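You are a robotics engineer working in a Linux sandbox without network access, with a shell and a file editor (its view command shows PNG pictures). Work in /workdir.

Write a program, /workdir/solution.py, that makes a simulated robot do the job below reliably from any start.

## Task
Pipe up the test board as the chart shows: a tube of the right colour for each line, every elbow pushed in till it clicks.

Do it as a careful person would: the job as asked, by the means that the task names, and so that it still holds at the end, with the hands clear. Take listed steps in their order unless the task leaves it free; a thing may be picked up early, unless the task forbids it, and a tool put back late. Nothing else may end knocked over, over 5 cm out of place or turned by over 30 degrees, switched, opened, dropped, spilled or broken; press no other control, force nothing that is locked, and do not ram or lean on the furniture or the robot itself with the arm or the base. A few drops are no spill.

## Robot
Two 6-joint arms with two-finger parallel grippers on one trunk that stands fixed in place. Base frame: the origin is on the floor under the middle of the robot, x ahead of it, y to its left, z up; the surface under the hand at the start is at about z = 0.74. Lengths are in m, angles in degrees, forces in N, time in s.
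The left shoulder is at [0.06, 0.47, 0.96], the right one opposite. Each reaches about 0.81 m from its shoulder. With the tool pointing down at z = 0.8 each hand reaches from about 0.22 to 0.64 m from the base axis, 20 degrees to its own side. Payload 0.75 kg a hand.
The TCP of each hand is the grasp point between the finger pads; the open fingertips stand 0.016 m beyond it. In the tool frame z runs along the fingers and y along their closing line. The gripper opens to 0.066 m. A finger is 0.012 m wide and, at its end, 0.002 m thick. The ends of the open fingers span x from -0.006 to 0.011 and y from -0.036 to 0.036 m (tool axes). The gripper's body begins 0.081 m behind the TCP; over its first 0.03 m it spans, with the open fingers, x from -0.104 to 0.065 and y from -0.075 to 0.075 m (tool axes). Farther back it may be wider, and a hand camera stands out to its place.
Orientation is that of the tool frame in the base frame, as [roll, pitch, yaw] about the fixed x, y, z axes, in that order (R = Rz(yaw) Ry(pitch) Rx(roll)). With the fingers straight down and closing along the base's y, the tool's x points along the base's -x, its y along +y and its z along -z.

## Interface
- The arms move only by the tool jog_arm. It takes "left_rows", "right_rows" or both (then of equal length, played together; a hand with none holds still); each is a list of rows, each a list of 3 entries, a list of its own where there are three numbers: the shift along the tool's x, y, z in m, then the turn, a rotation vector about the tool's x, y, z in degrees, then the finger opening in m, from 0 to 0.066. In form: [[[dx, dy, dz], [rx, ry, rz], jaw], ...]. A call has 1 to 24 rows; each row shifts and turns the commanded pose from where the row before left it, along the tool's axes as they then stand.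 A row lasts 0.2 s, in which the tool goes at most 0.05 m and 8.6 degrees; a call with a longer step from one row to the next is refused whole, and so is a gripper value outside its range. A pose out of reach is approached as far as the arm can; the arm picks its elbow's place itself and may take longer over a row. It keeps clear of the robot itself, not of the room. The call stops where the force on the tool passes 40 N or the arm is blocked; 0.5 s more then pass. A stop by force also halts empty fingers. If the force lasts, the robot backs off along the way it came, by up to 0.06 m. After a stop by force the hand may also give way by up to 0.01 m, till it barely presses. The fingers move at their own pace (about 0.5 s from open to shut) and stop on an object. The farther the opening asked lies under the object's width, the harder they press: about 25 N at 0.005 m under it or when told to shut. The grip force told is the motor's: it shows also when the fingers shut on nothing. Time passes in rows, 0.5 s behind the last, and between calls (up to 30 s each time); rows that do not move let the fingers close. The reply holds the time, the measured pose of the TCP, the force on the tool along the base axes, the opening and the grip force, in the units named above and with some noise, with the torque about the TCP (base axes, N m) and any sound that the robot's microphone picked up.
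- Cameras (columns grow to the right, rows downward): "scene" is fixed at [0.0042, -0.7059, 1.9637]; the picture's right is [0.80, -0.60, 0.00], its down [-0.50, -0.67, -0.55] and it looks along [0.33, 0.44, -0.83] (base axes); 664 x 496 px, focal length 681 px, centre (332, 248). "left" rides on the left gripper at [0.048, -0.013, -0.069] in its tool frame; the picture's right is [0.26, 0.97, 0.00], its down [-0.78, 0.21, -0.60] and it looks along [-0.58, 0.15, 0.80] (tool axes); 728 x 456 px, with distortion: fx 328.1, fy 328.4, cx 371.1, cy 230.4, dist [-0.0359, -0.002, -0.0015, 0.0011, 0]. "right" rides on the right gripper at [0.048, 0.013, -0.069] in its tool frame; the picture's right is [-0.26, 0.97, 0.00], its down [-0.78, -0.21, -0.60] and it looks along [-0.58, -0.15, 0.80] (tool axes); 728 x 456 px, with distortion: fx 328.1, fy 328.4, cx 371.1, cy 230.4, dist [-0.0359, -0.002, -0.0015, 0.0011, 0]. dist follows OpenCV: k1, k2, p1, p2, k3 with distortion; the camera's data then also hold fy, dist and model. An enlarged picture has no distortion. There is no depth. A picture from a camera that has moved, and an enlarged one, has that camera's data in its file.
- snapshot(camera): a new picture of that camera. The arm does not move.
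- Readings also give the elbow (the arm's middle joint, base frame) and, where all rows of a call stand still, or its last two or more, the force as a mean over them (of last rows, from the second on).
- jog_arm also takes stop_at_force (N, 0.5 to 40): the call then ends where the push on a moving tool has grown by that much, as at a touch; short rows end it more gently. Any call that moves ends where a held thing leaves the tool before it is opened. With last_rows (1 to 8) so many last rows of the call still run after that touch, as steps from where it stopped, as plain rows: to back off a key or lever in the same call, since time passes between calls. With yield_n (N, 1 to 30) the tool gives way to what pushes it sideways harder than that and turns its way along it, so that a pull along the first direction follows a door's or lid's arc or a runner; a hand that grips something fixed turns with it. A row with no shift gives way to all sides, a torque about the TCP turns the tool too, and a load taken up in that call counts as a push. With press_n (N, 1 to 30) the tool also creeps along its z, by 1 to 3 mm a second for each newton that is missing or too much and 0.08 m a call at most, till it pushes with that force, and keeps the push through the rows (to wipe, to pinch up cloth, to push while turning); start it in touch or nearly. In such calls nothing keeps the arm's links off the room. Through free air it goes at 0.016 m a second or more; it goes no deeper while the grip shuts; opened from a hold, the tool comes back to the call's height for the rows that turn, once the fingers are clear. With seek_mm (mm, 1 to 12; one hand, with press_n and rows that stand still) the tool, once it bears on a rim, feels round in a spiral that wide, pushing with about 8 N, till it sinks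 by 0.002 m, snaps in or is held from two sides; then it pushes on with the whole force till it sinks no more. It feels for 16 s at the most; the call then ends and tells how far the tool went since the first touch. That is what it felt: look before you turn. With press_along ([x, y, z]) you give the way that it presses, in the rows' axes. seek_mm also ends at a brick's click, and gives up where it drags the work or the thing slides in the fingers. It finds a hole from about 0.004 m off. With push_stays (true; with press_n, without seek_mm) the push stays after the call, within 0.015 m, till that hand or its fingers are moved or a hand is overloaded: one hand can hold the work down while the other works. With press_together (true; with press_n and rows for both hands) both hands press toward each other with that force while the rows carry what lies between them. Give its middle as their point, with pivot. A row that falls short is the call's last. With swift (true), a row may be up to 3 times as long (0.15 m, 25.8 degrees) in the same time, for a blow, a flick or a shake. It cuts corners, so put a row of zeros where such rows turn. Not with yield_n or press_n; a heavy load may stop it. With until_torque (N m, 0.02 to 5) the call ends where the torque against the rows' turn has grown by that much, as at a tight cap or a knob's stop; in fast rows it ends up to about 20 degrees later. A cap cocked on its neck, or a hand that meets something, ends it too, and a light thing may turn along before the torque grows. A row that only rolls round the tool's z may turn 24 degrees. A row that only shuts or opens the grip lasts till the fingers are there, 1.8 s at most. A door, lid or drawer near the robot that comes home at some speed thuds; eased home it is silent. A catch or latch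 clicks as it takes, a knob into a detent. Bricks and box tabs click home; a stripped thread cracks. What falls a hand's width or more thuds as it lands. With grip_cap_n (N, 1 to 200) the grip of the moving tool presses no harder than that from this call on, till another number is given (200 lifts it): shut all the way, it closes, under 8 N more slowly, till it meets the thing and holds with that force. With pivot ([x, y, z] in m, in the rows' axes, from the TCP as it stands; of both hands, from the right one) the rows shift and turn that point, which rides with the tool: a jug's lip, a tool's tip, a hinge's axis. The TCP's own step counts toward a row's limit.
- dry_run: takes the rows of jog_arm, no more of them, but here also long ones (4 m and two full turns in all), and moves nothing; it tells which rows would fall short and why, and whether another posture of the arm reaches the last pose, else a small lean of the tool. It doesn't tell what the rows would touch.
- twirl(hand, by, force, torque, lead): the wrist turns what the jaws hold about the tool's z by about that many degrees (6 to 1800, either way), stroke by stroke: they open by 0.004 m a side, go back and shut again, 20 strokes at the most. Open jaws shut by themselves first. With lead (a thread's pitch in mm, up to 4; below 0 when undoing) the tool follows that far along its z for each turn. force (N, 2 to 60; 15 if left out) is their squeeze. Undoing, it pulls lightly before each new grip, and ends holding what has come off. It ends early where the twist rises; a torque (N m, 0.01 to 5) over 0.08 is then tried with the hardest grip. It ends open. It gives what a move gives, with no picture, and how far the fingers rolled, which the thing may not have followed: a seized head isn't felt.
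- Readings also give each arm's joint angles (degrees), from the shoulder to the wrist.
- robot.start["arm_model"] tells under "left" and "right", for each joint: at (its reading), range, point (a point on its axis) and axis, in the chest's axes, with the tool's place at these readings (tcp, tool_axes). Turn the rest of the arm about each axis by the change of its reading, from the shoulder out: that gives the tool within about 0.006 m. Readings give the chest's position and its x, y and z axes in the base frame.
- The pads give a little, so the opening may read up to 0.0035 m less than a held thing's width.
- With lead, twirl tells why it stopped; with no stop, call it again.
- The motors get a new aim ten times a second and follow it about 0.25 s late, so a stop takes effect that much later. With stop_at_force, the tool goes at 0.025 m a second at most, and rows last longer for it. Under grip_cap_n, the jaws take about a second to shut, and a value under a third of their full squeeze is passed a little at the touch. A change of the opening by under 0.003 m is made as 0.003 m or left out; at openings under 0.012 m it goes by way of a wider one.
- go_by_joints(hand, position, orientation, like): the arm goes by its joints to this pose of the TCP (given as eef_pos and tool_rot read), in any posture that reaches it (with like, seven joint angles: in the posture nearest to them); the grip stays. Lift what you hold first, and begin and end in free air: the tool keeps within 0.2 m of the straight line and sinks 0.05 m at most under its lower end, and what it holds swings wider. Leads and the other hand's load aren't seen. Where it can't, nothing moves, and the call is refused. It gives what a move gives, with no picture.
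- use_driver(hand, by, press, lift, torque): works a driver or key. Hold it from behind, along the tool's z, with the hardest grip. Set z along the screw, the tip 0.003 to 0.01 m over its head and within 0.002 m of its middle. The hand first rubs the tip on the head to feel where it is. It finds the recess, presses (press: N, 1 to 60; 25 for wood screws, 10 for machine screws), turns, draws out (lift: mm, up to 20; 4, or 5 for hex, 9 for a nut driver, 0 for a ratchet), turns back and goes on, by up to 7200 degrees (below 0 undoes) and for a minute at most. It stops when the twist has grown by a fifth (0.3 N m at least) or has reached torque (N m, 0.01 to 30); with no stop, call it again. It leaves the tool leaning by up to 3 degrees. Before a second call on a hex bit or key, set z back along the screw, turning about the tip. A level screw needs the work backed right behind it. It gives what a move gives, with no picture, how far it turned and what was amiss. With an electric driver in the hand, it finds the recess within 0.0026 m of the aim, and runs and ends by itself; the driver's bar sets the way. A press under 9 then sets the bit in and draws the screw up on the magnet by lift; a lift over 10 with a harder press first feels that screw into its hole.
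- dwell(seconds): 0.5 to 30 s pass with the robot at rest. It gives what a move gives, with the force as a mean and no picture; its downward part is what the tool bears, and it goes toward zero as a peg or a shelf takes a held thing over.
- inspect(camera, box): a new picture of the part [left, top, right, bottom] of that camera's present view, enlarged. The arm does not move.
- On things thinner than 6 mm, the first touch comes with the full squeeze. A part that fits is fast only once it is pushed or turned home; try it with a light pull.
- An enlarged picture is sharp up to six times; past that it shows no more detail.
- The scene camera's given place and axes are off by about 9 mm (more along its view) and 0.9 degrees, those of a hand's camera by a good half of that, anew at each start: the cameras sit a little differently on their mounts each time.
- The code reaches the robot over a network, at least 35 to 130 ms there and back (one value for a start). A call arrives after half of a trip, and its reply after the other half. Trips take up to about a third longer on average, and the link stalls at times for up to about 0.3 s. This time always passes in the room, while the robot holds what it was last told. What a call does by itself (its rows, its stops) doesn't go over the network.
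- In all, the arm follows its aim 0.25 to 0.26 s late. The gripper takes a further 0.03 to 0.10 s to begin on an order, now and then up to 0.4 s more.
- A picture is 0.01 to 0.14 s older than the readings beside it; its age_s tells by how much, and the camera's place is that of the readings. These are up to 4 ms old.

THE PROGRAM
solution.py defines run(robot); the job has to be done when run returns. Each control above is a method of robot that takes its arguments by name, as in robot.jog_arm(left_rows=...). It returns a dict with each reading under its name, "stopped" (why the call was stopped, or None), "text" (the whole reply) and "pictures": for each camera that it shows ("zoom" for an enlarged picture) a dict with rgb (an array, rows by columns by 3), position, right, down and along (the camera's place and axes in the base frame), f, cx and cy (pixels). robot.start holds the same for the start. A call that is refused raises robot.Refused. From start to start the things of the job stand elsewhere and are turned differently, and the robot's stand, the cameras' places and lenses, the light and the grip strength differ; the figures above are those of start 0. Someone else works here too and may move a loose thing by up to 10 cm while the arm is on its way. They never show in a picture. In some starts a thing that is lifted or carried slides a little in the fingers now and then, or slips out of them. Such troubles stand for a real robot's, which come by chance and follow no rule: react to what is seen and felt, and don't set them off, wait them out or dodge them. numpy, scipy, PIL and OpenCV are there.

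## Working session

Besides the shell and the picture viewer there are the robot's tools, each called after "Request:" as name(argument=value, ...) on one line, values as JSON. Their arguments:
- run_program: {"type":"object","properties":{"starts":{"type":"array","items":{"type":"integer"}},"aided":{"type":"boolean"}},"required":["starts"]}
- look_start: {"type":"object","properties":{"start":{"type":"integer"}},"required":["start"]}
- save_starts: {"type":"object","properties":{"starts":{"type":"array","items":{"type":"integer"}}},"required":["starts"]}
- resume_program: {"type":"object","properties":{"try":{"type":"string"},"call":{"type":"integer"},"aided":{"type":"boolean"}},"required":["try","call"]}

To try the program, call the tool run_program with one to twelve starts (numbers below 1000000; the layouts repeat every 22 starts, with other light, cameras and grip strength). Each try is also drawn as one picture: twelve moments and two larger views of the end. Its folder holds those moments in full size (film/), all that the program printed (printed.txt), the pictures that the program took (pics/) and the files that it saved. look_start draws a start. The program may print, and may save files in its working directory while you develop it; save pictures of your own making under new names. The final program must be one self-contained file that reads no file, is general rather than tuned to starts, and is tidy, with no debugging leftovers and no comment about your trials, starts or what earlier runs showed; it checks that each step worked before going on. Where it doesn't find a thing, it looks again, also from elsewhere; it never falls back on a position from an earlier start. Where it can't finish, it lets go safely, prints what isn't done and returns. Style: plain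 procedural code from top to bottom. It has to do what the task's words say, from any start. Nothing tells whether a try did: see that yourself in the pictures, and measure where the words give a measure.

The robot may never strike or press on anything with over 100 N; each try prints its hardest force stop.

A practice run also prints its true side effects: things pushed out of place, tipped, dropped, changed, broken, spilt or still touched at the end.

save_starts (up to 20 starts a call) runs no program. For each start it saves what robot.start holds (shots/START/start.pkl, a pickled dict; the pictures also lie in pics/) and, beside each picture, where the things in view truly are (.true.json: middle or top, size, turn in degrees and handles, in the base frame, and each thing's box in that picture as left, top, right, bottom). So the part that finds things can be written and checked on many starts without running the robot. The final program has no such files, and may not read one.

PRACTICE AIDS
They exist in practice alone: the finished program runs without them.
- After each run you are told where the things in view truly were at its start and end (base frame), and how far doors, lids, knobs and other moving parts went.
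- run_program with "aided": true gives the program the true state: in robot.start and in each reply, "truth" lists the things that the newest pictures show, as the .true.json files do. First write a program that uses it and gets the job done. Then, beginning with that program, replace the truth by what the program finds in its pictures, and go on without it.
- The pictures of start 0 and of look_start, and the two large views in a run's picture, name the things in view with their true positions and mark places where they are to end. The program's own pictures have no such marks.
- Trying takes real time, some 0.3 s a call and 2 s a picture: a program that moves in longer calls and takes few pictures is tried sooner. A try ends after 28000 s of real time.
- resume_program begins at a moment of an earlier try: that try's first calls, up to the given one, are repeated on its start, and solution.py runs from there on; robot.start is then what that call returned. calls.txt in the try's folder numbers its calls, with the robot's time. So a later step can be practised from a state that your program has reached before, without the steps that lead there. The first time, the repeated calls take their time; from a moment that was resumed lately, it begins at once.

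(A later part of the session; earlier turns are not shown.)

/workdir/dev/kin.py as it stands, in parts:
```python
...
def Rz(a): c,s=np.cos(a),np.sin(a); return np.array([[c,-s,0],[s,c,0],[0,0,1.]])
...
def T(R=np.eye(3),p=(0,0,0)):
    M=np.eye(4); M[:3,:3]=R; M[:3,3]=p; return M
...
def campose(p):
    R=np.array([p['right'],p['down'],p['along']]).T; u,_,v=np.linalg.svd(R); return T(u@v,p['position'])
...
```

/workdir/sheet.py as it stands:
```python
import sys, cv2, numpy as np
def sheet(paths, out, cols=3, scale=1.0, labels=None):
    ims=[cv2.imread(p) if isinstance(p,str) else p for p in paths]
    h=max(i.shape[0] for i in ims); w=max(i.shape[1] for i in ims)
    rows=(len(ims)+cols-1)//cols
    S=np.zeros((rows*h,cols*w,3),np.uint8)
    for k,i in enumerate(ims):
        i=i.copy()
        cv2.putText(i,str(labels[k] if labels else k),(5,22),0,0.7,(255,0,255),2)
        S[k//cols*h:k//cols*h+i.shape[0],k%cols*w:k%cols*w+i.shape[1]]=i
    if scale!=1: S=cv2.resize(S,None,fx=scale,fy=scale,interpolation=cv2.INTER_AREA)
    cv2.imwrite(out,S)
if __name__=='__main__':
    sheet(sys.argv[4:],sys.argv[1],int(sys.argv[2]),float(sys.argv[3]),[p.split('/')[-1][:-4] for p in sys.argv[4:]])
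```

Request:
run_program(starts=[0,3,5], aided=true)

```text
start 0: the program ran to its end; ended at 190 s after 123 calls; force stops 0; side effects: none; picture: runs/004_start0/film.png
truly, at the start (base frame, m): blue air tube middle [0.59, 0.162, 0.755]; blue elbow middle [0.464, 0.187, 0.747], turned -103.0 degrees; blue elbow middle [0.702, 0.181, 0.747], turned 42.0 degrees; blue air tube middle [0.623, -0.318, 0.755]; blue elbow middle [0.51, -0.368, 0.746], turned -91.0 degrees; blue elbow middle [0.713, -0.34, 0.748], turned -103.0 degrees; blue air tube middle [0.485, 0.333, 0.743]; blue elbow middle [0.365, 0.323, 0.746], turned -82.0 degrees; blue elbow middle [0.588, 0.337, 0.747], turned -123.0 degrees; yellow air tube middle [0.415, 0.147, 0.751]; yellow elbow middle [0.34, 0.103, 0.751], turned -102.0 degrees; yellow elbow middle [0.541, 0.141, 0.746], turned 57.0 degrees; yellow air tube middle [0.535, -0.459, 0.744]; yellow elbow middle [0.409, -0.478, 0.747], turned -74.0 degrees; yellow elbow middle [0.586, -0.426, 0.746], turned -85.0 degrees; red air tube middle [0.641, 0.212, 0.753]
truly, at the end (base frame, m): blue air tube middle [0.59, 0.162, 0.755]; blue elbow middle [0.464, 0.187, 0.747], turned -103.0 degrees; blue elbow middle [0.702, 0.181, 0.747], turned 42.0 degrees; blue air tube middle [0.623, -0.318, 0.755]; blue elbow middle [0.51, -0.368, 0.746], turned -91.0 degrees; blue elbow middle [0.713, -0.34, 0.748], turned -103.0 degrees; blue air tube middle [0.485, 0.333, 0.743]; blue elbow middle [0.588, 0.337, 0.747], turned -123.0 degrees; yellow air tube middle [0.415, 0.147, 0.751]; yellow elbow middle [0.34, 0.103, 0.751], turned -102.0 degrees; yellow elbow middle [0.541, 0.141, 0.746], turned 57.0 degrees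; yellow air tube middle [0.535, -0.459, 0.744]; yellow elbow middle [0.409, -0.478, 0.747], turned -74.0 degrees; yellow elbow middle [0.586, -0.426, 0.746], turned -85.0 degrees; red air tube middle [0.641, 0.212, 0.753]; red elbow middle [0.521, 0.198, 0.747], turned -171.0 degrees
)) (array([ 0.2731, -0.1036, -0.3283]), array([-0.0683, -0.0321, -0.0001])) [ 0.047  -0.0132 -0.0702] 
left 18 None (array([  0.6969,   1.0384, -10.646 ]), array([1.0168, 0.3178, 0.2984])) (array([ 0.4427,  0.0755, -0.0319]), array([-0.0501, -0.0524,  0.1398])) [ 0.0478 -0.0136 -0.0701] 
left 19 None (array([-0.9667,  0.6793, -7.9363]), array([0.7364, 0.3899, 0.3273])) (array([-0.1076, -0.1786, -0.2716]), array([ 0.0729, -0.0019,  0.0441])) [ 0.0484 -0.0137 -0.0699] 
left 20 None (array([-3.5551,  2.5534, -1.0693]), array([-0.261 ,  0.2547,  0.267 ])) (array([-0.0712,  0.0983,  0.0475]), array([-0.0639,  0.0035,  0.0984])) [ 0.0474 -0.0139 -0.07  ] 
left 21 None (array([-1.3494, -0.4222, -0.1719]), array([-0.2481, -0.1248, -0.1168])) (array([ 0.2812, -0.3084,  0.3456]), array([-0.0232, -0.0588,  0.1015])) [ 0.0469 -0.0133 -0.0699] 
left 22 None (array([-1.4548, -1.1901,  1.5715]), array([ 0.0548,  0.1627, -0.4368])) (array([-0.0857, -0.024 , -0.6224]), array([0.1076, 0.0573, 0.012 ])) [ 0.0472 -0.013  -0.0703] 
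left 23 None (array([  0.2044,  -0.2401, -10.2931]), array([0.641 , 0.5663, 0.1568])) (array([-0.2213, -0.3552, -0.0339]), array([-0.0165,  0.0567,  0.0079])) [ 0.047  -0.0125 -0.0698] 
left 24 None (array([-0.3031,  1.1287, -0.1961]), array([0.1079, 0.0761, 0.1171])) (array([0.2141, 0.0907, 0.3833]), array([-0.0631, -0.0315,  0.0542])) [ 0.047  -0.0134 -0.0699] 
left 25 None (array([ 0.0601,  0.122 , -6.3501]), array([0.4768, 0.1878, 0.2652])) (array([-0.0598,  0.0844, -0.1638]), array([-0.0111, -0.0415,  0.0155])) [ 0.0469 -0.0119 -0.0701] 
left 26 None (array([-1.4838,  2.1994, -0.5121]), array([-0.0704, -0.1781, -0.117 ])) (array([ 0.0778, -0.4651,  0.704 ]), array([-0.1104, -0.0416, -0.0155])) [ 0.0469 -0.0123 -0.0698] 
left 27 None (array([ 0.2956, -2.1098,  3.3095]), array([-0.675 , -0.3972, -0.1214])) (array([-0.4019, -0.0322,  0.1552]), array([0.0038, 0.0565, 0.0008])) [ 0.0472 -0.0133 -0.0694] 
left 28 None (array([-3.2621,  0.6105, -0.0218]), array([-0.1432,  0.0155, -0.0792])) (array([-0.2079,  0.0239, -0.1939]), array([0.0673, 0.0037, 0.0438])) [ 0.0486 -0.0136 -0.0698] 
left 29 None (array([-0.623 ,  1.0944,  1.2154]), array([0.0036, 0.0732, 0.2579])) (array([ 0.5002,  0.3698, -0.087 ]), array([ 0.0202, -0.0074,  0.128 ])) [ 0.0477 -0.0136 -0.0701] 
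left 30 None (array([  0.2269,  -0.0574, -13.1441]), array([ 1.2011,  0.3993, -0.1962])) (array([-0.4476, -0.1241, -0.2758]), array([ 0.0055, -0.0387, -0.0139])) [ 0.047  -0.013  -0.0702]

start 3: the program ran to its end; ended at 188 s after 123 calls; force stops 0; side effects: none; picture: runs/004_start3/film.png
truly, at the start (base frame, m): blue air tube middle [0.366, 0.219, 0.754]; blue elbow middle [0.267, 0.232, 0.753], turned -97.0 degrees; blue elbow middle [0.495, 0.209, 0.746], turned 166.0 degrees; blue air tube middle [0.64, -0.257, 0.743]; blue elbow middle [0.588, -0.142, 0.746], turned -179.0 degrees; blue elbow middle [0.624, -0.33, 0.747], turned 141.0 degrees; blue air tube middle [0.632, 0.353, 0.747]; blue elbow middle [0.513, 0.352, 0.747], turned 127.0 degrees; blue elbow middle [0.675, 0.383, 0.748], turned 177.0 degrees; yellow air tube middle [0.391, 0.128, 0.744]; yellow elbow middle [0.284, 0.112, 0.746], turned -151.0 degrees; yellow elbow middle [0.491, 0.158, 0.746], turned -92.0 degrees; yellow air tube middle [0.402, -0.384, 0.755]; yellow elbow middle [0.353, -0.372, 0.746], turned 150.0 degrees; yellow elbow middle [0.525, -0.387, 0.746], turned -180.0 degrees; red air tube middle [0.462, 0.323, 0.751]
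truly, at the end (base frame, m): blue air tube middle [0.366, 0.219, 0.754]; blue elbow middle [0.267, 0.232, 0.753], turned -97.0 degrees; blue elbow middle [0.495, 0.209, 0.746], turned 166.0 degrees; blue air tube middle [0.64, -0.257, 0.743]; blue elbow middle [0.588, -0.142, 0.746], turned -179.0 degrees; blue elbow middle [0.624, -0.33, 0.747], turned 141.0 degrees; blue air tube middle [0.632, 0.353, 0.747]; blue elbow middle [0.513, 0.352, 0.747], turned 127.0 degrees; blue elbow middle [0.675, 0.383, 0.748], turned 177.0 degrees; yellow air tube middle [0.391, 0.128, 0.744]; yellow elbow middle [0.284, 0.112, 0.746], turned -151.0 degrees; yellow elbow middle [0.491, 0.158, 0.746], turned -92.0 degrees; yellow air tube middle [0.402, -0.384, 0.755]; yellow elbow middle [0.353, -0.372, 0.746], turned 150.0 degrees; yellow elbow middle [0.525, -0.387, 0.746], turned -180.0 degrees; red air tube middle [0.462, 0.323, 0.751]
.2042, 0.4093, 0.1092]), array([ 0.0421, -0.0701, -0.0137])) [ 0.048  -0.0125 -0.0707] 
left 18 None (array([  1.5969,   0.9384, -10.646 ]), array([ 1.0308, -0.0374,  0.2383])) (array([ 0.2685, -0.0282,  0.5361]), array([-0.0283, -0.0206,  0.0774])) [ 0.0473 -0.0125 -0.0705] 
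left 19 None (array([ 0.6333, -0.1207, -7.8363]), array([0.7626, 0.1681, 0.3373])) (array([ 0.0137,  0.2862, -0.0932]), array([ 0.0674, -0.0134,  0.1215])) [ 0.0478 -0.0126 -0.0707] 
left 20 None (array([-2.4551,  2.0534, -0.0693]), array([0.0173, 0.1256, 0.3437])) (array([ 0.4386,  0.2436, -0.3082]), array([-0.0315, -0.0395,  0.0818])) [ 0.0478 -0.0125 -0.0708] 
left 21 None (array([-2.2494,  1.1778,  1.1281]), array([-0.1641, -0.0706, -0.0167])) (array([ 0.1234,  0.2931, -0.1253]), array([-0.0319, -0.0059,  0.0511])) [ 0.0479 -0.0131 -0.0707] 
left 22 None (array([-1.5548, -0.3901,  0.3715]), array([ 0.3044, -0.0188, -0.4671])) (array([ 0.2143,  0.3318, -0.2831]), array([0.0254, 0.0202, 0.0976])) [ 0.0481 -0.0122 -0.0704] 
left 23 None (array([  0.1044,   0.4599, -11.4931]), array([1.0005, 0.3655, 0.0894])) (array([-0.3435, -0.3024,  0.065 ]), array([-0.1188,  0.04  ,  0.0764])) [ 0.0478 -0.013  -0.071 ] 
left 24 None (array([-1.0031, -0.1713,  0.3039]), array([ 0.3966, -0.2094, -0.1099])) (array([ 0.0755, -0.3836, -0.3001]), array([ 0.0077, -0.0122,  0.0514])) [ 0.0485 -0.0127 -0.0707] 
left 25 None (array([ 1.4601,  0.422 , -6.7501]), array([ 0.815 , -0.1008,  0.4099])) (array([-0.2522, -0.3087, -0.2234]), array([-0.1191,  0.0019, -0.0049])) [ 0.048  -0.0124 -0.0708] 
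left 26 None (array([-0.4838,  2.8994,  0.1879]), array([ 0.2142, -0.2741,  0.0825])) (array([-0.2226, -0.2593,  0.3699]), array([-0.1256,  0.0401,  0.0026])) [ 0.0478 -0.0127 -0.0709] 
left 27 None (array([ 1.3956, -0.2098,  4.9095]), array([-0.4227, -0.8067, -0.2921])) (array([-0.2209, -0.3085,  0.5188]), array([-0.0503, -0.0547,  0.0098])) [ 0.0479 -0.013  -0.0706] 
left 28 None (array([-2.2621,  1.9105, -0.7218]), array([-0.0126, -0.0046,  0.1704])) (array([ 0.0733,  0.234 , -0.1566]), array([ 0.0802, -0.0324,  0.0964])) [ 0.0483 -0.0126 -0.0707] 
left 29 None (array([ 0.777 ,  1.3944, -2.1846]), array([ 0.2629, -0.1048,  0.0918])) (array([ 0.006 , -0.2347,  0.5824]), array([-0.0642, -0.0435, -0.0614])) [ 0.0484 -0.0123 -0.0706] 
left 30 None (array([ -1.8731,  -1.3574, -14.5441]), array([ 1.3675,  0.2702, -0.1211])) (array([0.4914, 0.1063, 0.614 ]), array([-0.0311, -0.1076,  0.0689])) [ 0.0481 -0.012  -0.0704]

start 5: the program ran to its end; ended at 188 s after 123 calls; force stops 0; side effects: none; picture: runs/004_start5/film.png
truly, at the start (base frame, m): blue air tube middle [0.334, 0.198, 0.746]; blue elbow middle [0.255, 0.213, 0.746], turned -99.0 degrees; blue elbow middle [0.424, 0.248, 0.747], turned -62.0 degrees; blue air tube middle [0.525, -0.388, 0.75]; blue elbow middle [0.41, -0.374, 0.749], turned -75.0 degrees; blue elbow middle [0.604, -0.326, 0.747], turned 58.0 degrees; blue air tube middle [0.437, 0.339, 0.759]; blue elbow middle [0.375, 0.277, 0.746], turned 96.0 degrees; blue elbow middle [0.487, 0.303, 0.746], turned 43.0 degrees; yellow air tube middle [0.366, 0.142, 0.743]; yellow elbow middle [0.277, 0.114, 0.748], turned 152.0 degrees; yellow elbow middle [0.481, 0.169, 0.746], turned 93.0 degrees; yellow air tube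 middle [0.434, -0.375, 0.746]; yellow elbow middle [0.365, -0.386, 0.746], turned 99.0 degrees; yellow elbow middle [0.51, -0.367, 0.746], turned -83.0 degrees; red air tube middle [0.438, 0.265, 0.766]
truly, at the end (base frame, m): blue air tube middle [0.334, 0.198, 0.746]; blue elbow middle [0.255, 0.213, 0.746], turned -99.0 degrees; blue elbow middle [0.424, 0.248, 0.747], turned -62.0 degrees; blue air tube middle [0.525, -0.388, 0.75]; blue elbow middle [0.41, -0.374, 0.749], turned -75.0 degrees; blue elbow middle [0.604, -0.326, 0.747], turned 58.0 degrees; blue air tube middle [0.437, 0.339, 0.759]; blue elbow middle [0.375, 0.277, 0.746], turned 96.0 degrees; blue elbow middle [0.487, 0.303, 0.746], turned 43.0 degrees; yellow air tube middle [0.366, 0.142, 0.743]; yellow elbow middle [0.277, 0.114, 0.748], turned 152.0 degrees; yellow elbow middle [0.481, 0.169, 0.746], turned 93.0 degrees; yellow air tube middle [0.434, -0.375, 0.746]; yellow elbow middle [0.365, -0.386, 0.746], turned 99.0 degrees; yellow elbow middle [0.51, -0.367, 0.746], turned -83.0 degrees; red air tube middle [0.438, 0.265, 0.766]
.2843])) (array([ 0.4247, -0.1827,  0.1116]), array([-0.0509, -0.1166,  0.0466])) [ 0.0469 -0.0132 -0.0701] 
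left 18 None (array([  0.5969,   0.8384, -10.846 ]), array([1.0737, 0.2345, 0.1993])) (array([0.0151, 0.0929, 0.3957]), array([-0.017 , -0.0247,  0.0964])) [ 0.0479 -0.0136 -0.0698] 
left 19 None (array([ 0.0333, -1.9207, -8.2363]), array([1.0136, 0.3291, 0.0115])) (array([ 0.2125,  0.0894, -0.1974]), array([ 0.0321,  0.0081, -0.0285])) [ 0.0485 -0.0138 -0.0697] 
left 20 None (array([-3.2551, -0.3466,  0.3307]), array([-0.0681,  0.2351,  0.0181])) (array([-0.257 , -0.0143, -0.4818]), array([ 0.0393,  0.062 , -0.0306])) [ 0.0473 -0.0138 -0.0698] 
left 21 None (array([-0.5494,  0.4778,  0.3281]), array([-0.0348, -0.086 ,  0.2387])) (array([ 0.3318, -0.0769,  0.0836]), array([-0.0695, -0.0323,  0.1191])) [ 0.0466 -0.0128 -0.0697] 
left 22 None (array([-1.1548, -0.6901, -0.0285]), array([-0.0269,  0.1052, -0.4369])) (array([ 0.3622,  0.3706, -0.0882]), array([ 0.0183, -0.0039,  0.1023])) [ 0.0465 -0.0129 -0.0703] 
left 23 None (array([-0.6956, -0.7401, -9.1931]), array([0.9366, 0.8798, 0.1369])) (array([0.327 , 0.3334, 0.1735]), array([-0.0141,  0.0531,  0.0595])) [ 0.0469 -0.0122 -0.07  ] 
left 24 None (array([-1.7031, -0.0713,  0.5039]), array([ 0.0067, -0.0967, -0.3828])) (array([0.3535, 0.3579, 0.0228]), array([-0.0749,  0.0408,  0.1154])) [ 0.047  -0.0137 -0.07  ] 
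left 25 None (array([ 0.7601, -0.678 , -6.4501]), array([0.7672, 0.1125, 0.266 ])) (array([0.2171, 0.2018, 0.1732]), array([-0.0238, -0.0684, -0.0169])) [ 0.0468 -0.0115 -0.0698] 
left 26 None (array([-2.7838,  0.5994,  1.1879]), array([ 0.0534, -0.1248,  0.0392])) (array([-0.3175,  0.4365, -0.9183]), array([0.0779, 0.0634, 0.0683])) [ 0.0464 -0.0119 -0.0696] 
left 27 None (array([ 0.4956, -0.3098,  2.4095]), array([-0.4084, -0.4931, -0.1242])) (array([0.0709, 0.1101, 0.0964]), array([-0.0081, -0.0099,  0.0466])) [ 0.0469 -0.0138 -0.0696] 
left 28 None (array([-3.1621,  1.8105,  0.3782]), array([-0.3376,  0.2441, -0.179 ])) (array([-0.0005,  0.0586,  0.3869]), array([-0.0117, -0.0372,  0.0348])) [ 0.0488 -0.0138 -0.0697] 
left 29 None (array([-1.223 ,  0.0944,  1.1154]), array([0.0309, 0.1694, 0.2579])) (array([-0.2547, -0.409 ,  0.1749]), array([-0.1082, -0.0369,  0.0264])) [ 0.0474 -0.0133 -0.07  ] 
left 30 None (array([ -2.4731,   1.0426, -13.6441]), array([ 1.2179,  0.4979, -0.1972])) (array([-0.0941, -0.208 , -0.0399]), array([-0.0335, -0.1347, -0.0041])) [ 0.0469 -0.0135 -0.0706]
```

```bash
cd /workdir; ls -la --time-style=full-iso runs/004_start0/solution.py runs/004_start*/log.pkl; python3 -c "
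import pickle
from sheet import sheet
L=pickle.load(open('runs/004_start3/log.pkl','rb'))
sheet([l[3]['rgb'][:,:,::-1].copy() for l in L[0:60:5]],'tmp/s1.png',3,0.8)
"; head -c 1500 runs/004_start0/printed.txt
```

```text
-rw-r--r-- 1 agent agent 60071523 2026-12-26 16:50:15.319429960 +0000 runs/004_start0/log.pkl
-rw-r--r-- 1 agent agent     1352 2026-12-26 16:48:05.285178105 +0000 runs/004_start0/solution.py
-rw-r--r-- 1 agent agent 60071670 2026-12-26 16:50:14.219429913 +0000 runs/004_start3/log.pkl
-rw-r--r-- 1 agent agent 60071526 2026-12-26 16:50:13.223429871 +0000 runs/004_start5/log.pkl
right 1 None (array([0.3538, 0.6095, 1.0379]), array([-0.2666, -0.1777,  0.2312])) (array([ 0.1381, -0.3939, -0.0969]), array([-0.0065, -0.0562, -0.095 ])) [ 0.0481  0.0127 -0.0681] ['stopped', 'text', 'taken', 'truth', 'pictures']
right 2 None (array([ 1.7433,  0.074 , -7.3775]), array([-0.7912,  0.5361, -0.2187])) (array([ 0.2294, -0.3319,  0.3971]), array([-0.0587, -0.0447, -0.1375])) [ 0.0477  0.0117 -0.0683] 
right 3 None (array([ 1.1878, -2.2735,  0.5393]), array([-0.0493, -0.2323, -0.2959])) (array([0.3577, 0.1914, 0.0381]), array([ 0.0662, -0.028 ,  0.0745])) [ 0.0475  0.0139 -0.0689] 
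right 4 None (array([ -0.3239,  -1.0436, -11.6511]), array([-1.1807,  0.7987,  0.289 ])) (array([-0.076 ,  0.0746,  0.3662]), array([-0.0532, -0.0877,  0.05  ])) [ 0.0482  0.012  -0.0682] 
right 5 None (array([-0.5388, -0.6725,  0.4471]), array([-0.1379,  0.0238, -0.1358])) (array([ 0.0898, -0.3484, -0.5229]), array([-0.0425,  0.0648, -0.0885])) [ 0.0482  0.0129 -0.0683] 
right 6 None (array([ 0.4235,  1.7073, -7.622 ]), array([-0.9875,  0.4055,  0.1145])) (array([ 0.0356,  0.0509, -0.1831]), array([-0.034 ,  0.0671, -0.0394])) [ 0.0473  0.0135 -0.0682] 
right 7 None (array([ 0.4105, -2.9219,  0.4637]), array([-0.0906,  0.0716, -0.0253])) (array([ 0.2226, -0.1889,  0.3689]), array([ 0.0553, -0.002 , -0.0522])) [ 0.0484  0.0128 -0.068 ] 
right 8 None (array([ 0.3328,  0.4171, -7.6332]), array([-0.6555,  0.6713, -0.0474])) (array([ 0.2248,  0.0103, -0.2933]), array([-0.086 ,  0.0007,  0.0
```

View /workdir/tmp/s1.png

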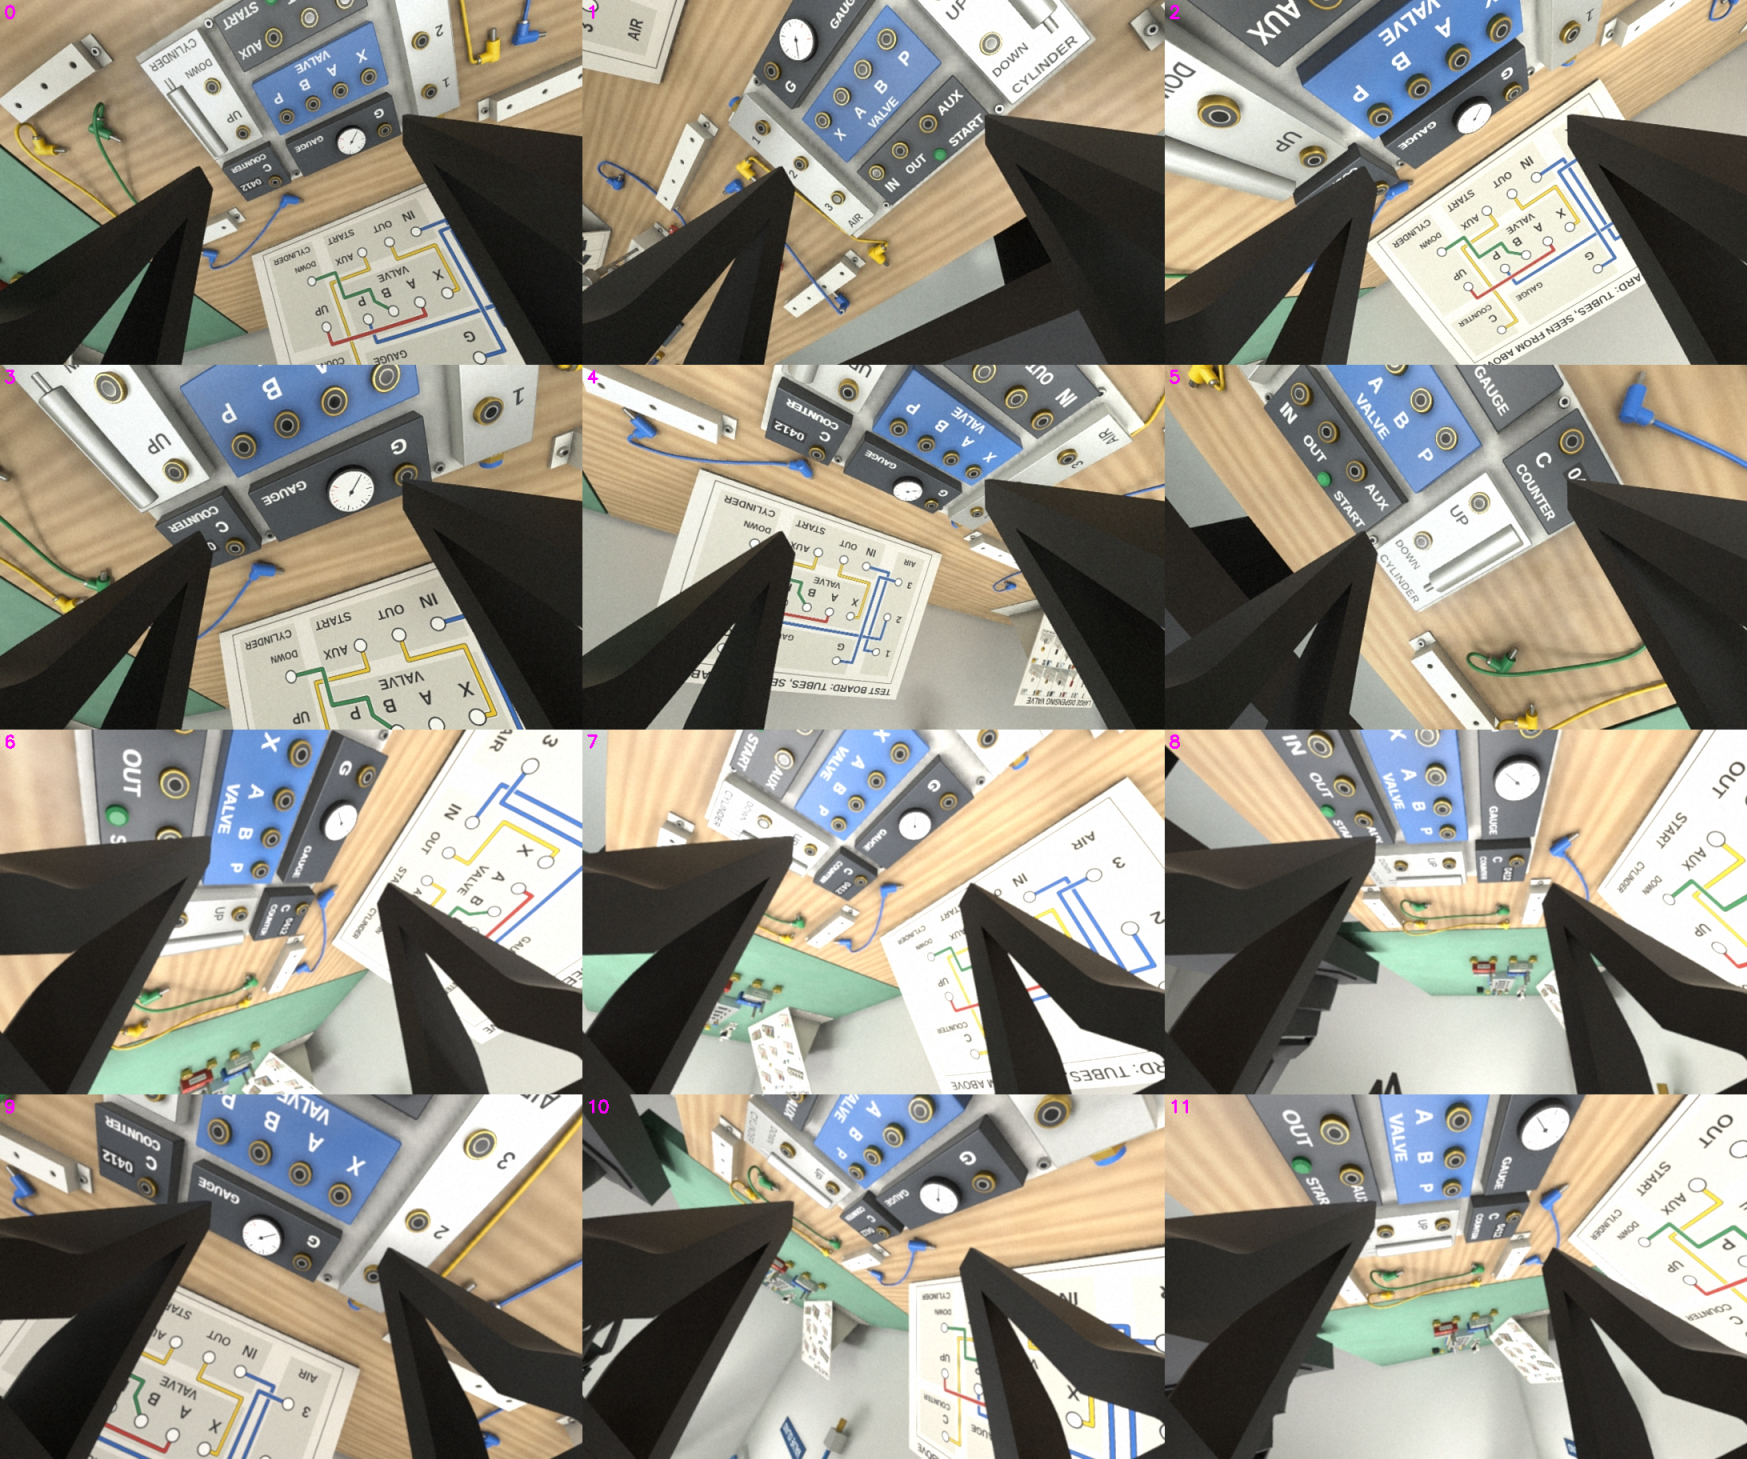

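```bash
cd /workdir/dev; df -h /workdir | tail -1; cat > vis.py <<'E'
from kin import *
def Kof(p): return np.array([[p['f'],0,p['cx']],[0,p.get('fy',p['f']),p['cy']],[0,0,1.]])
def project(p,C,P):
    Q=(np.asarray(P,float)-C[:3,3])@C[:3,:3]
    z=np.maximum(Q[...,2],1e-3); x=Q[...,0]/z; y=Q[...,1]/z
    if 'dist' in p:
        k1,k2,p1,p2,k3=p['dist']; r=np.minimum(x*x+y*y,3); g=1+r*(k1+r*(k2+r*k3))
        x,y=x*g+2*p1*x*y+p2*(r+2*x*x),y*g+p1*(r+2*y*y)+2*p2*x*y
    return np.stack([p['f']*x+p['cx'],p.get('fy',p['f'])*y+p['cy']],-1)
def rays(p,C,uv):
    n=cv2.undistortPoints(np.asarray(uv,float).reshape(-1,1,2),Kof(p),np.asarray(p.get('dist',np.zeros(5)),float)).reshape(-1,2)
    d=np.c_[n,np.ones(len(n))]@C[:3,:3].T
    return d/np.linalg.norm(d,axis=1,keepdims=True)
def ortho(p,C,F,xs,ys,z):
    X,Y=np.meshgrid(xs,ys); P=np.stack([X,Y,np.full_like(X,z)],-1)@F[:3,:3].T+F[:3,3]
    uv=project(p,C,P).astype(np.float32)
    return cv2.remap(p['rgb'],uv[...,0],uv[...,1],cv2.INTER_LINEAR)
E
python3 -c "
from vis import *
import sys; sys.path.insert(0,'..')
from sheet import sheet
L=pickle.load(open('../runs/004_start3/log.pkl','rb'))
F=T(Rz(-np.pi/2),[0.45,0,0])
xs=np.arange(-0.2,0.2,0.0005); ys=np.arange(0.16,-0.16,-0.0005)
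ims=[ortho(L[i][3],campose(L[i][3]),F,xs,ys,0.77)[:,:,::-1].copy() for i in [0,5,25,35]]
sheet(ims,'../tmp/s1.png',2)
"
```

```text
/dev/vda        252G  1.8G   80G   3% /
```

View /workdir/tmp/s1.png

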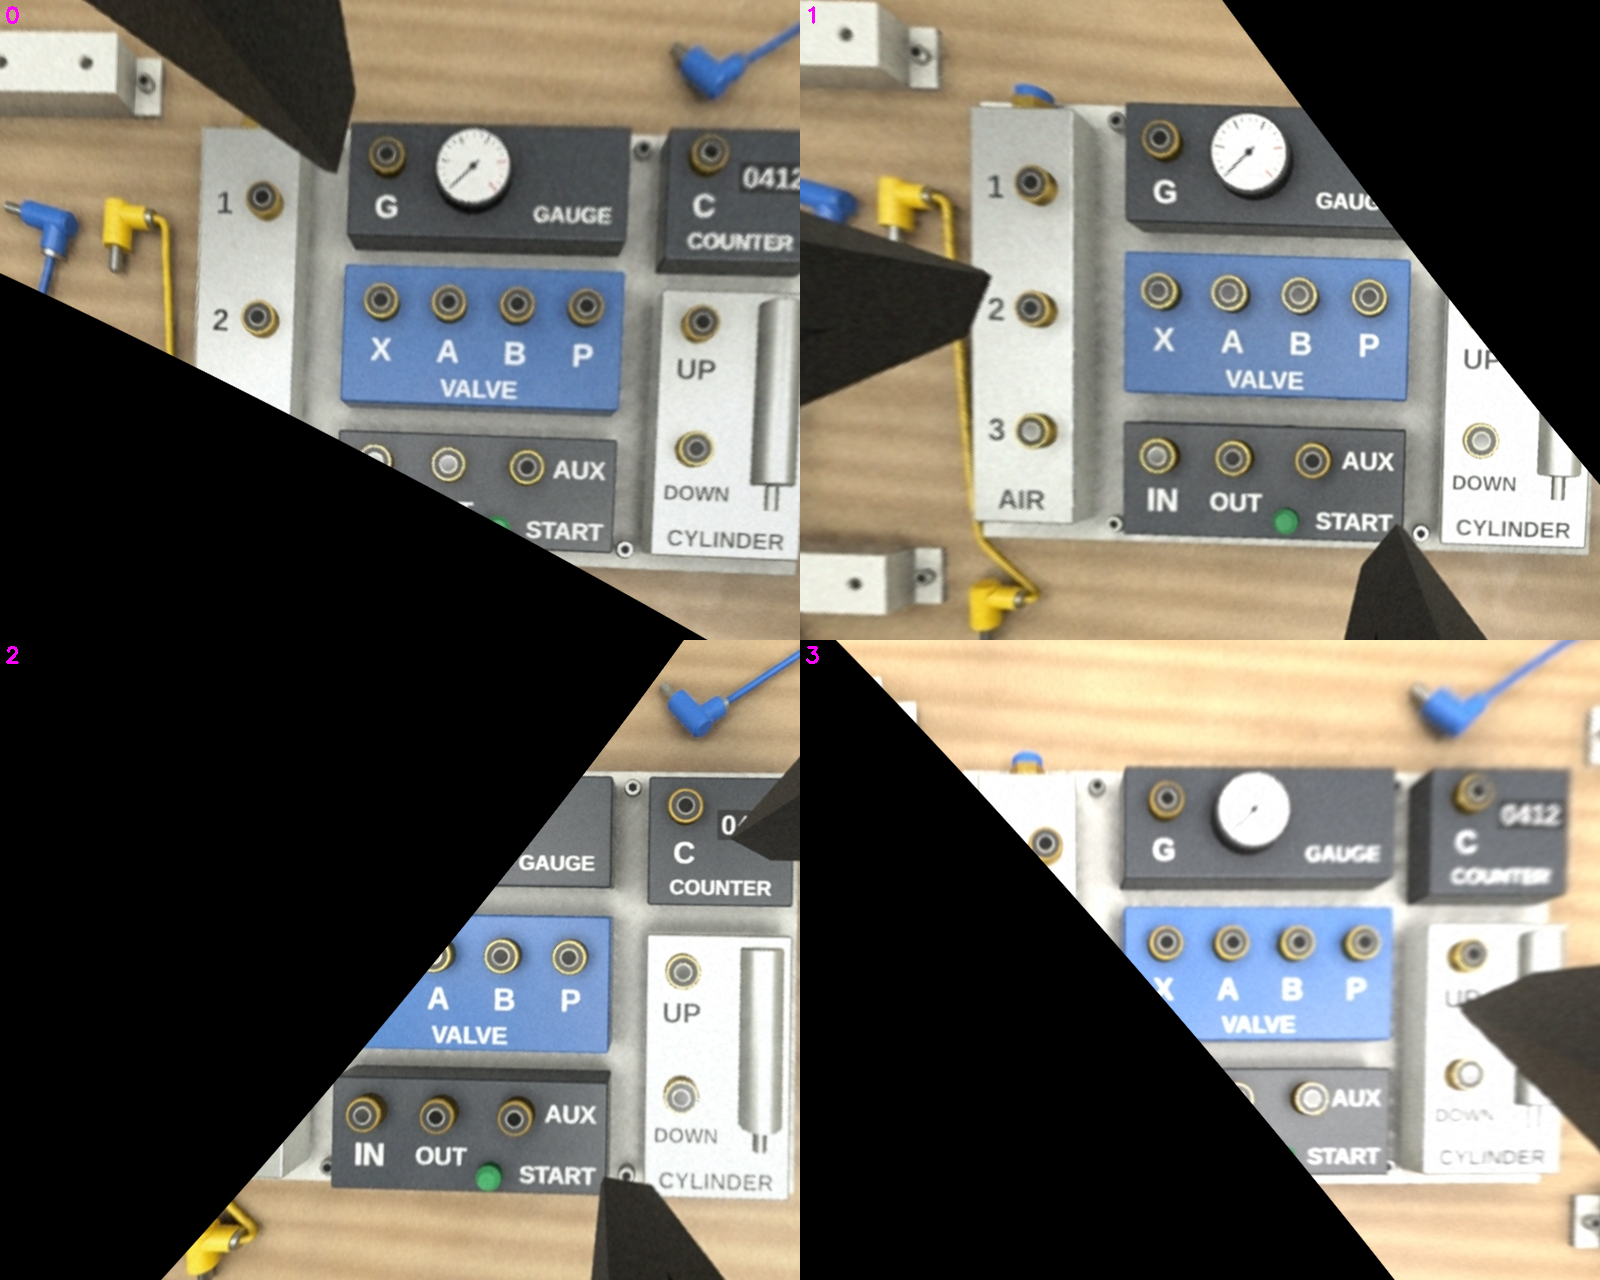

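```bash
cd /workdir/dev; cat > ports.py <<'E'
from vis import *
from scipy.optimize import least_squares
from scipy import ndimage as ndi
PORT={'X':(-51,0,0),'A':(-17,0,0),'B':(17,0,0),'P':(51,0,0),'G':(-51,72,0),'C':(111,80,0),'1':(-112,48,0),'2':(-112,-11,0),'3':(-112,-70,0),'UP':(109,-5,0),'DOWN':(109,-68,0),'IN':(-51,-80,0),'OUT':(-15,-80,0),'AUX':(25,-80,0)}
NAMES=list(PORT); PM=np.array(list(PORT.values()))/1000
def ringscore(im,step):
    im=cv2.GaussianBlur(im.astype(np.float32),(0,0),0.7)
    gx=cv2.Sobel(im,-1,1,0)/8; gy=cv2.Sobel(im,-1,0,1)/8
    m=(gx*gx+gy*gy).sum(2); m=m+0.5*cv2.GaussianBlur(m,(0,0),0.002/step)+6
    a=(gx*gx-gy*gy).sum(2)/m; b=(2*gx*gy).sum(2)/m
    n=int(0.0095/step); y,x=np.mgrid[-n:n+1,-n:n+1]*step*1000; r=np.hypot(x,y); t=np.arctan2(y,x)
    w=((r>2.3)&(r<7.7))/np.maximum(r,1); w/=w.sum()
    s=cv2.filter2D(a,-1,w*np.cos(2*t))+cv2.filter2D(b,-1,w*np.sin(2*t))
    yel=((im[...,0]+im[...,1])/2-im[...,2])/(im.mean(2)+30)
    ring=(r>7)&(r<8.5); core=r<6
    return s,cv2.filter2D(yel,-1,ring/ring.sum()-core/core.sum())
def peaks(s,y,step,thr=0.3):
    ok=(s==ndi.maximum_filter(s,int(0.012/step)))&(s>thr)&(y>0.04); ok[[0,-1]]=0; ok[:,[0,-1]]=0
    out=[]
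    for i,j in zip(*np.nonzero(ok)):
        dx=(s[i,j+1]-s[i,j-1])/2/(2*s[i,j]-s[i,j+1]-s[i,j-1]+1e-9); dy=(s[i+1,j]-s[i-1,j])/2/(2*s[i,j]-s[i+1,j]-s[i-1,j]+1e-9)
        out.append((j+dx,i+dy,s[i,j],y[i,j]))
    return np.array(out).reshape(-1,4)
def detect(p,C,F,step=0.0005,half=(0.2,0.16)):
    xs=np.arange(-half[0],half[0],step); ys=np.arange(-half[1],half[1],step)-0.0
    im=ortho(p,C,F,xs,ys,0); pk=peaks(*ringscore(im,step),step)
    return np.c_[xs[0]+pk[:,0]*step,ys[0]+pk[:,1]*step],pk,im
def dT(v): return T(Ro.from_rotvec(v[:3]).as_matrix(),v[3:6])
def xf(M,P): return np.asarray(P)@M[:3,:3].T+M[:3,3]
def match(D,PM,maxshift=0.05,tol=0.005,angs=np.arange(-8,8.1,2)):
    best=(0,None)
    for a in np.radians(angs):
      for sc in (0.94,0.97,1,1.03,1.06):
        Q=PM[:,:2]@Rz(a)[:2,:2].T*sc
        sh=(D[:,None]-Q[None]).reshape(-1,2); sh=sh[np.linalg.norm(sh,axis=1)<maxshift]
        if not len(sh): continue
        d=np.linalg.norm(Q[None,:,None]+sh[:,None,None]-D[None,None],axis=3)
        s=np.maximum(0,1-(d.min(2)/tol)**2).sum(1)-np.linalg.norm(sh,axis=1)*10; k=s.argmax()
        if s[k]>best[0]: best=(s[k],[(i,d[k,i].argmin()) for i in range(len(Q)) if d[k,i].min()<tol],a,sh[k])
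    return best
def observe(p,C,F,PM):
    D,pk,im=detect(p,C,F)
    if len(D)<4: return None
    b=match(D,PM)
    if b[0]<3.3: return None
    ids=[i for i,j in b[1]]; uv=project(p,C,xf(F,np.c_[D[[j for i,j in b[1]]],np.zeros(len(ids))]))
    for it in range(2):
        s=least_squares(lambda v:np.r_[(project(p,C@dT(v),xf(F,PM[ids]))-uv).ravel(),v[:3]/0.04,v[3:]/0.01],np.zeros(6),loss='soft_l1')
        C2=C@dT(s.x)
        D,pk,im=detect(p,C2,F)
        d=np.linalg.norm(PM[:,None,:2]-D[None],axis=2); ids=[i for i in range(len(PM)) if d[i].min()<0.005]
        if len(ids)<4: return None
        uv=project(p,C2,xf(F,np.c_[D[d[ids].argmin(1)],np.zeros(len(ids))]))
    return ids,uv,C2
if __name__=='__main__':
    out={}
    for st in (0,3,5):
        L=pickle.load(open(f'../runs/004_start{st}/log.pkl','rb'))
        F=T(Rz(-np.pi/2),[0.45,0,0.772]); cands=[]
        for l in L[:10]:
            D,pk,im=detect(l[3],campose(l[3]),F,half=(0.28,0.22))
            if len(D)>4: cands.append(match(D,PM,0.15,angs=np.arange(-24,24.1,2)))
        b=max(cands,key=lambda b:b[0]); F=F@T(Rz(b[2]),[*b[3],0]); print(st,b[0],np.degrees(b[2]),F[:3,3])
        obs=[]
        for k,l in enumerate(L):
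            o=observe(l[3],campose(l[3]),F,PM)
            if o: obs.append(dict(k=k,h=l[0],cmd=l[1],r={a:b for a,b in l[2].items() if a not in('truth','text')},p={a:b for a,b in l[3].items() if a!='rgb'},ids=o[0],uv=o[1],C=o[2]))
        print([len(o['ids']) for o in obs]); out[st]=(F,obs)
    pickle.dump(out,open('obs.pkl','wb'))
E
time python3 ports.py
```

```text
0 8.70692877460638 4.0 [ 0.4986 -0.0709  0.772 ]
[10, 9, 7, 12, 9, 10, 9, 12, 9, 9, 9, 10, 10, 9, 8, 10, 14, 10, 9, 7, 9, 9, 13, 9, 9, 7, 8, 11, 9, 12, 9, 10, 8, 10, 11, 9, 11, 7, 10, 11, 10, 10, 8, 11, 10, 11, 9, 9, 9, 9, 9, 12, 8, 12, 9, 9, 6, 11, 12, 9]
3 11.32895300628272 -2.0 [ 0.4578 -0.0414  0.772 ]
[12, 11, 11, 12, 9, 12, 8, 9, 6, 9, 8, 8, 12, 9, 9, 9, 11, 10, 11, 12, 10, 9, 8, 7, 7, 8, 7, 9, 9, 10, 6, 5, 9, 7, 8, 9, 10, 8, 9, 7, 8, 8, 10, 7, 9, 9, 9, 8, 8, 10, 8, 9, 9, 6, 8, 11, 14, 9]
5 7.8041469325405 -4.0 [ 0.4544 -0.0422  0.772 ]
[10, 11, 7, 10, 7, 11, 4, 9, 8, 10, 8, 9, 8, 7, 8, 10, 11, 8, 8, 8, 9, 7, 7, 6, 6, 10, 7, 10, 8, 9, 10, 8, 9, 10, 8, 10, 8, 8, 5, 9, 12, 11, 9]
real	1m36.852s
user	1m35.531s
sys	0m1.239s
```

```bash
cd /workdir/dev; cat > ba.py <<'E'
from ports import *
out=pickle.load(open('obs.pkl','rb'))
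P=PM.copy()
allo=[(out[st][0],o) for st in out for o in out[st][1] if len(o['ids'])>=7]
for F,o in allo: o['B']=inv(F)@o['C']
from scipy.sparse import lil_matrix
def res(x):
    P=x[:42].reshape(14,3); r=[(P-PM).ravel()*30]
    for k,(F,o) in enumerate(allo): r.append((project(o['p'],o['B']@dT(x[42+6*k:48+6*k]),P[o['ids']])-o['uv']).ravel())
    return np.concatenate(r)
x=np.r_[PM.ravel(),np.zeros(6*len(allo))]; S=lil_matrix((len(res(x)),len(x))); S[:,:42]=1; i=42
for k,(F,o) in enumerate(allo): S[i:i+2*len(o['ids']),42+6*k:48+6*k]=1; i+=2*len(o['ids'])
s=least_squares(res,x,jac_sparsity=S,loss='soft_l1',f_scale=0.3,x_scale='jac',max_nfev=40)
P=s.x[:42].reshape(14,3); print(np.median(np.abs(s.fun)),np.percentile(np.abs(s.fun),95))
P=P-(P[0]+P[3])/2; a=np.arctan2(*(P[3]-P[0])[1::-1]); P=P@Rz(a)
for n,p in zip(NAMES,P): print(n,(p*1000).round(1))
pickle.dump(P,open('P.pkl','wb'))
E
time python3 ba.py
```

```text
0.0507987534588068 0.27447250741391965
X [-51.   -0.   -0.9]
A [-17.    0.   -0.3]
B [17.  -0.   0.3]
P [51.   0.   0.9]
G [-51.   72.1  -0.6]
C [107.7  76.3   2.5]
1 [-112.8   49.5   -1.7]
2 [-112.8  -10.3   -2.1]
3 [-112.8  -70.1   -2.5]
UP [107.7  -6.2   2.1]
DOWN [107.6 -68.    1.6]
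IN [-51.1 -80.4  -1.5]
OUT [-14.  -80.4  -0.8]
AUX [ 25.1 -80.4  -0.2]
real	0m15.952s
user	0m15.811s
sys	0m0.158s
```

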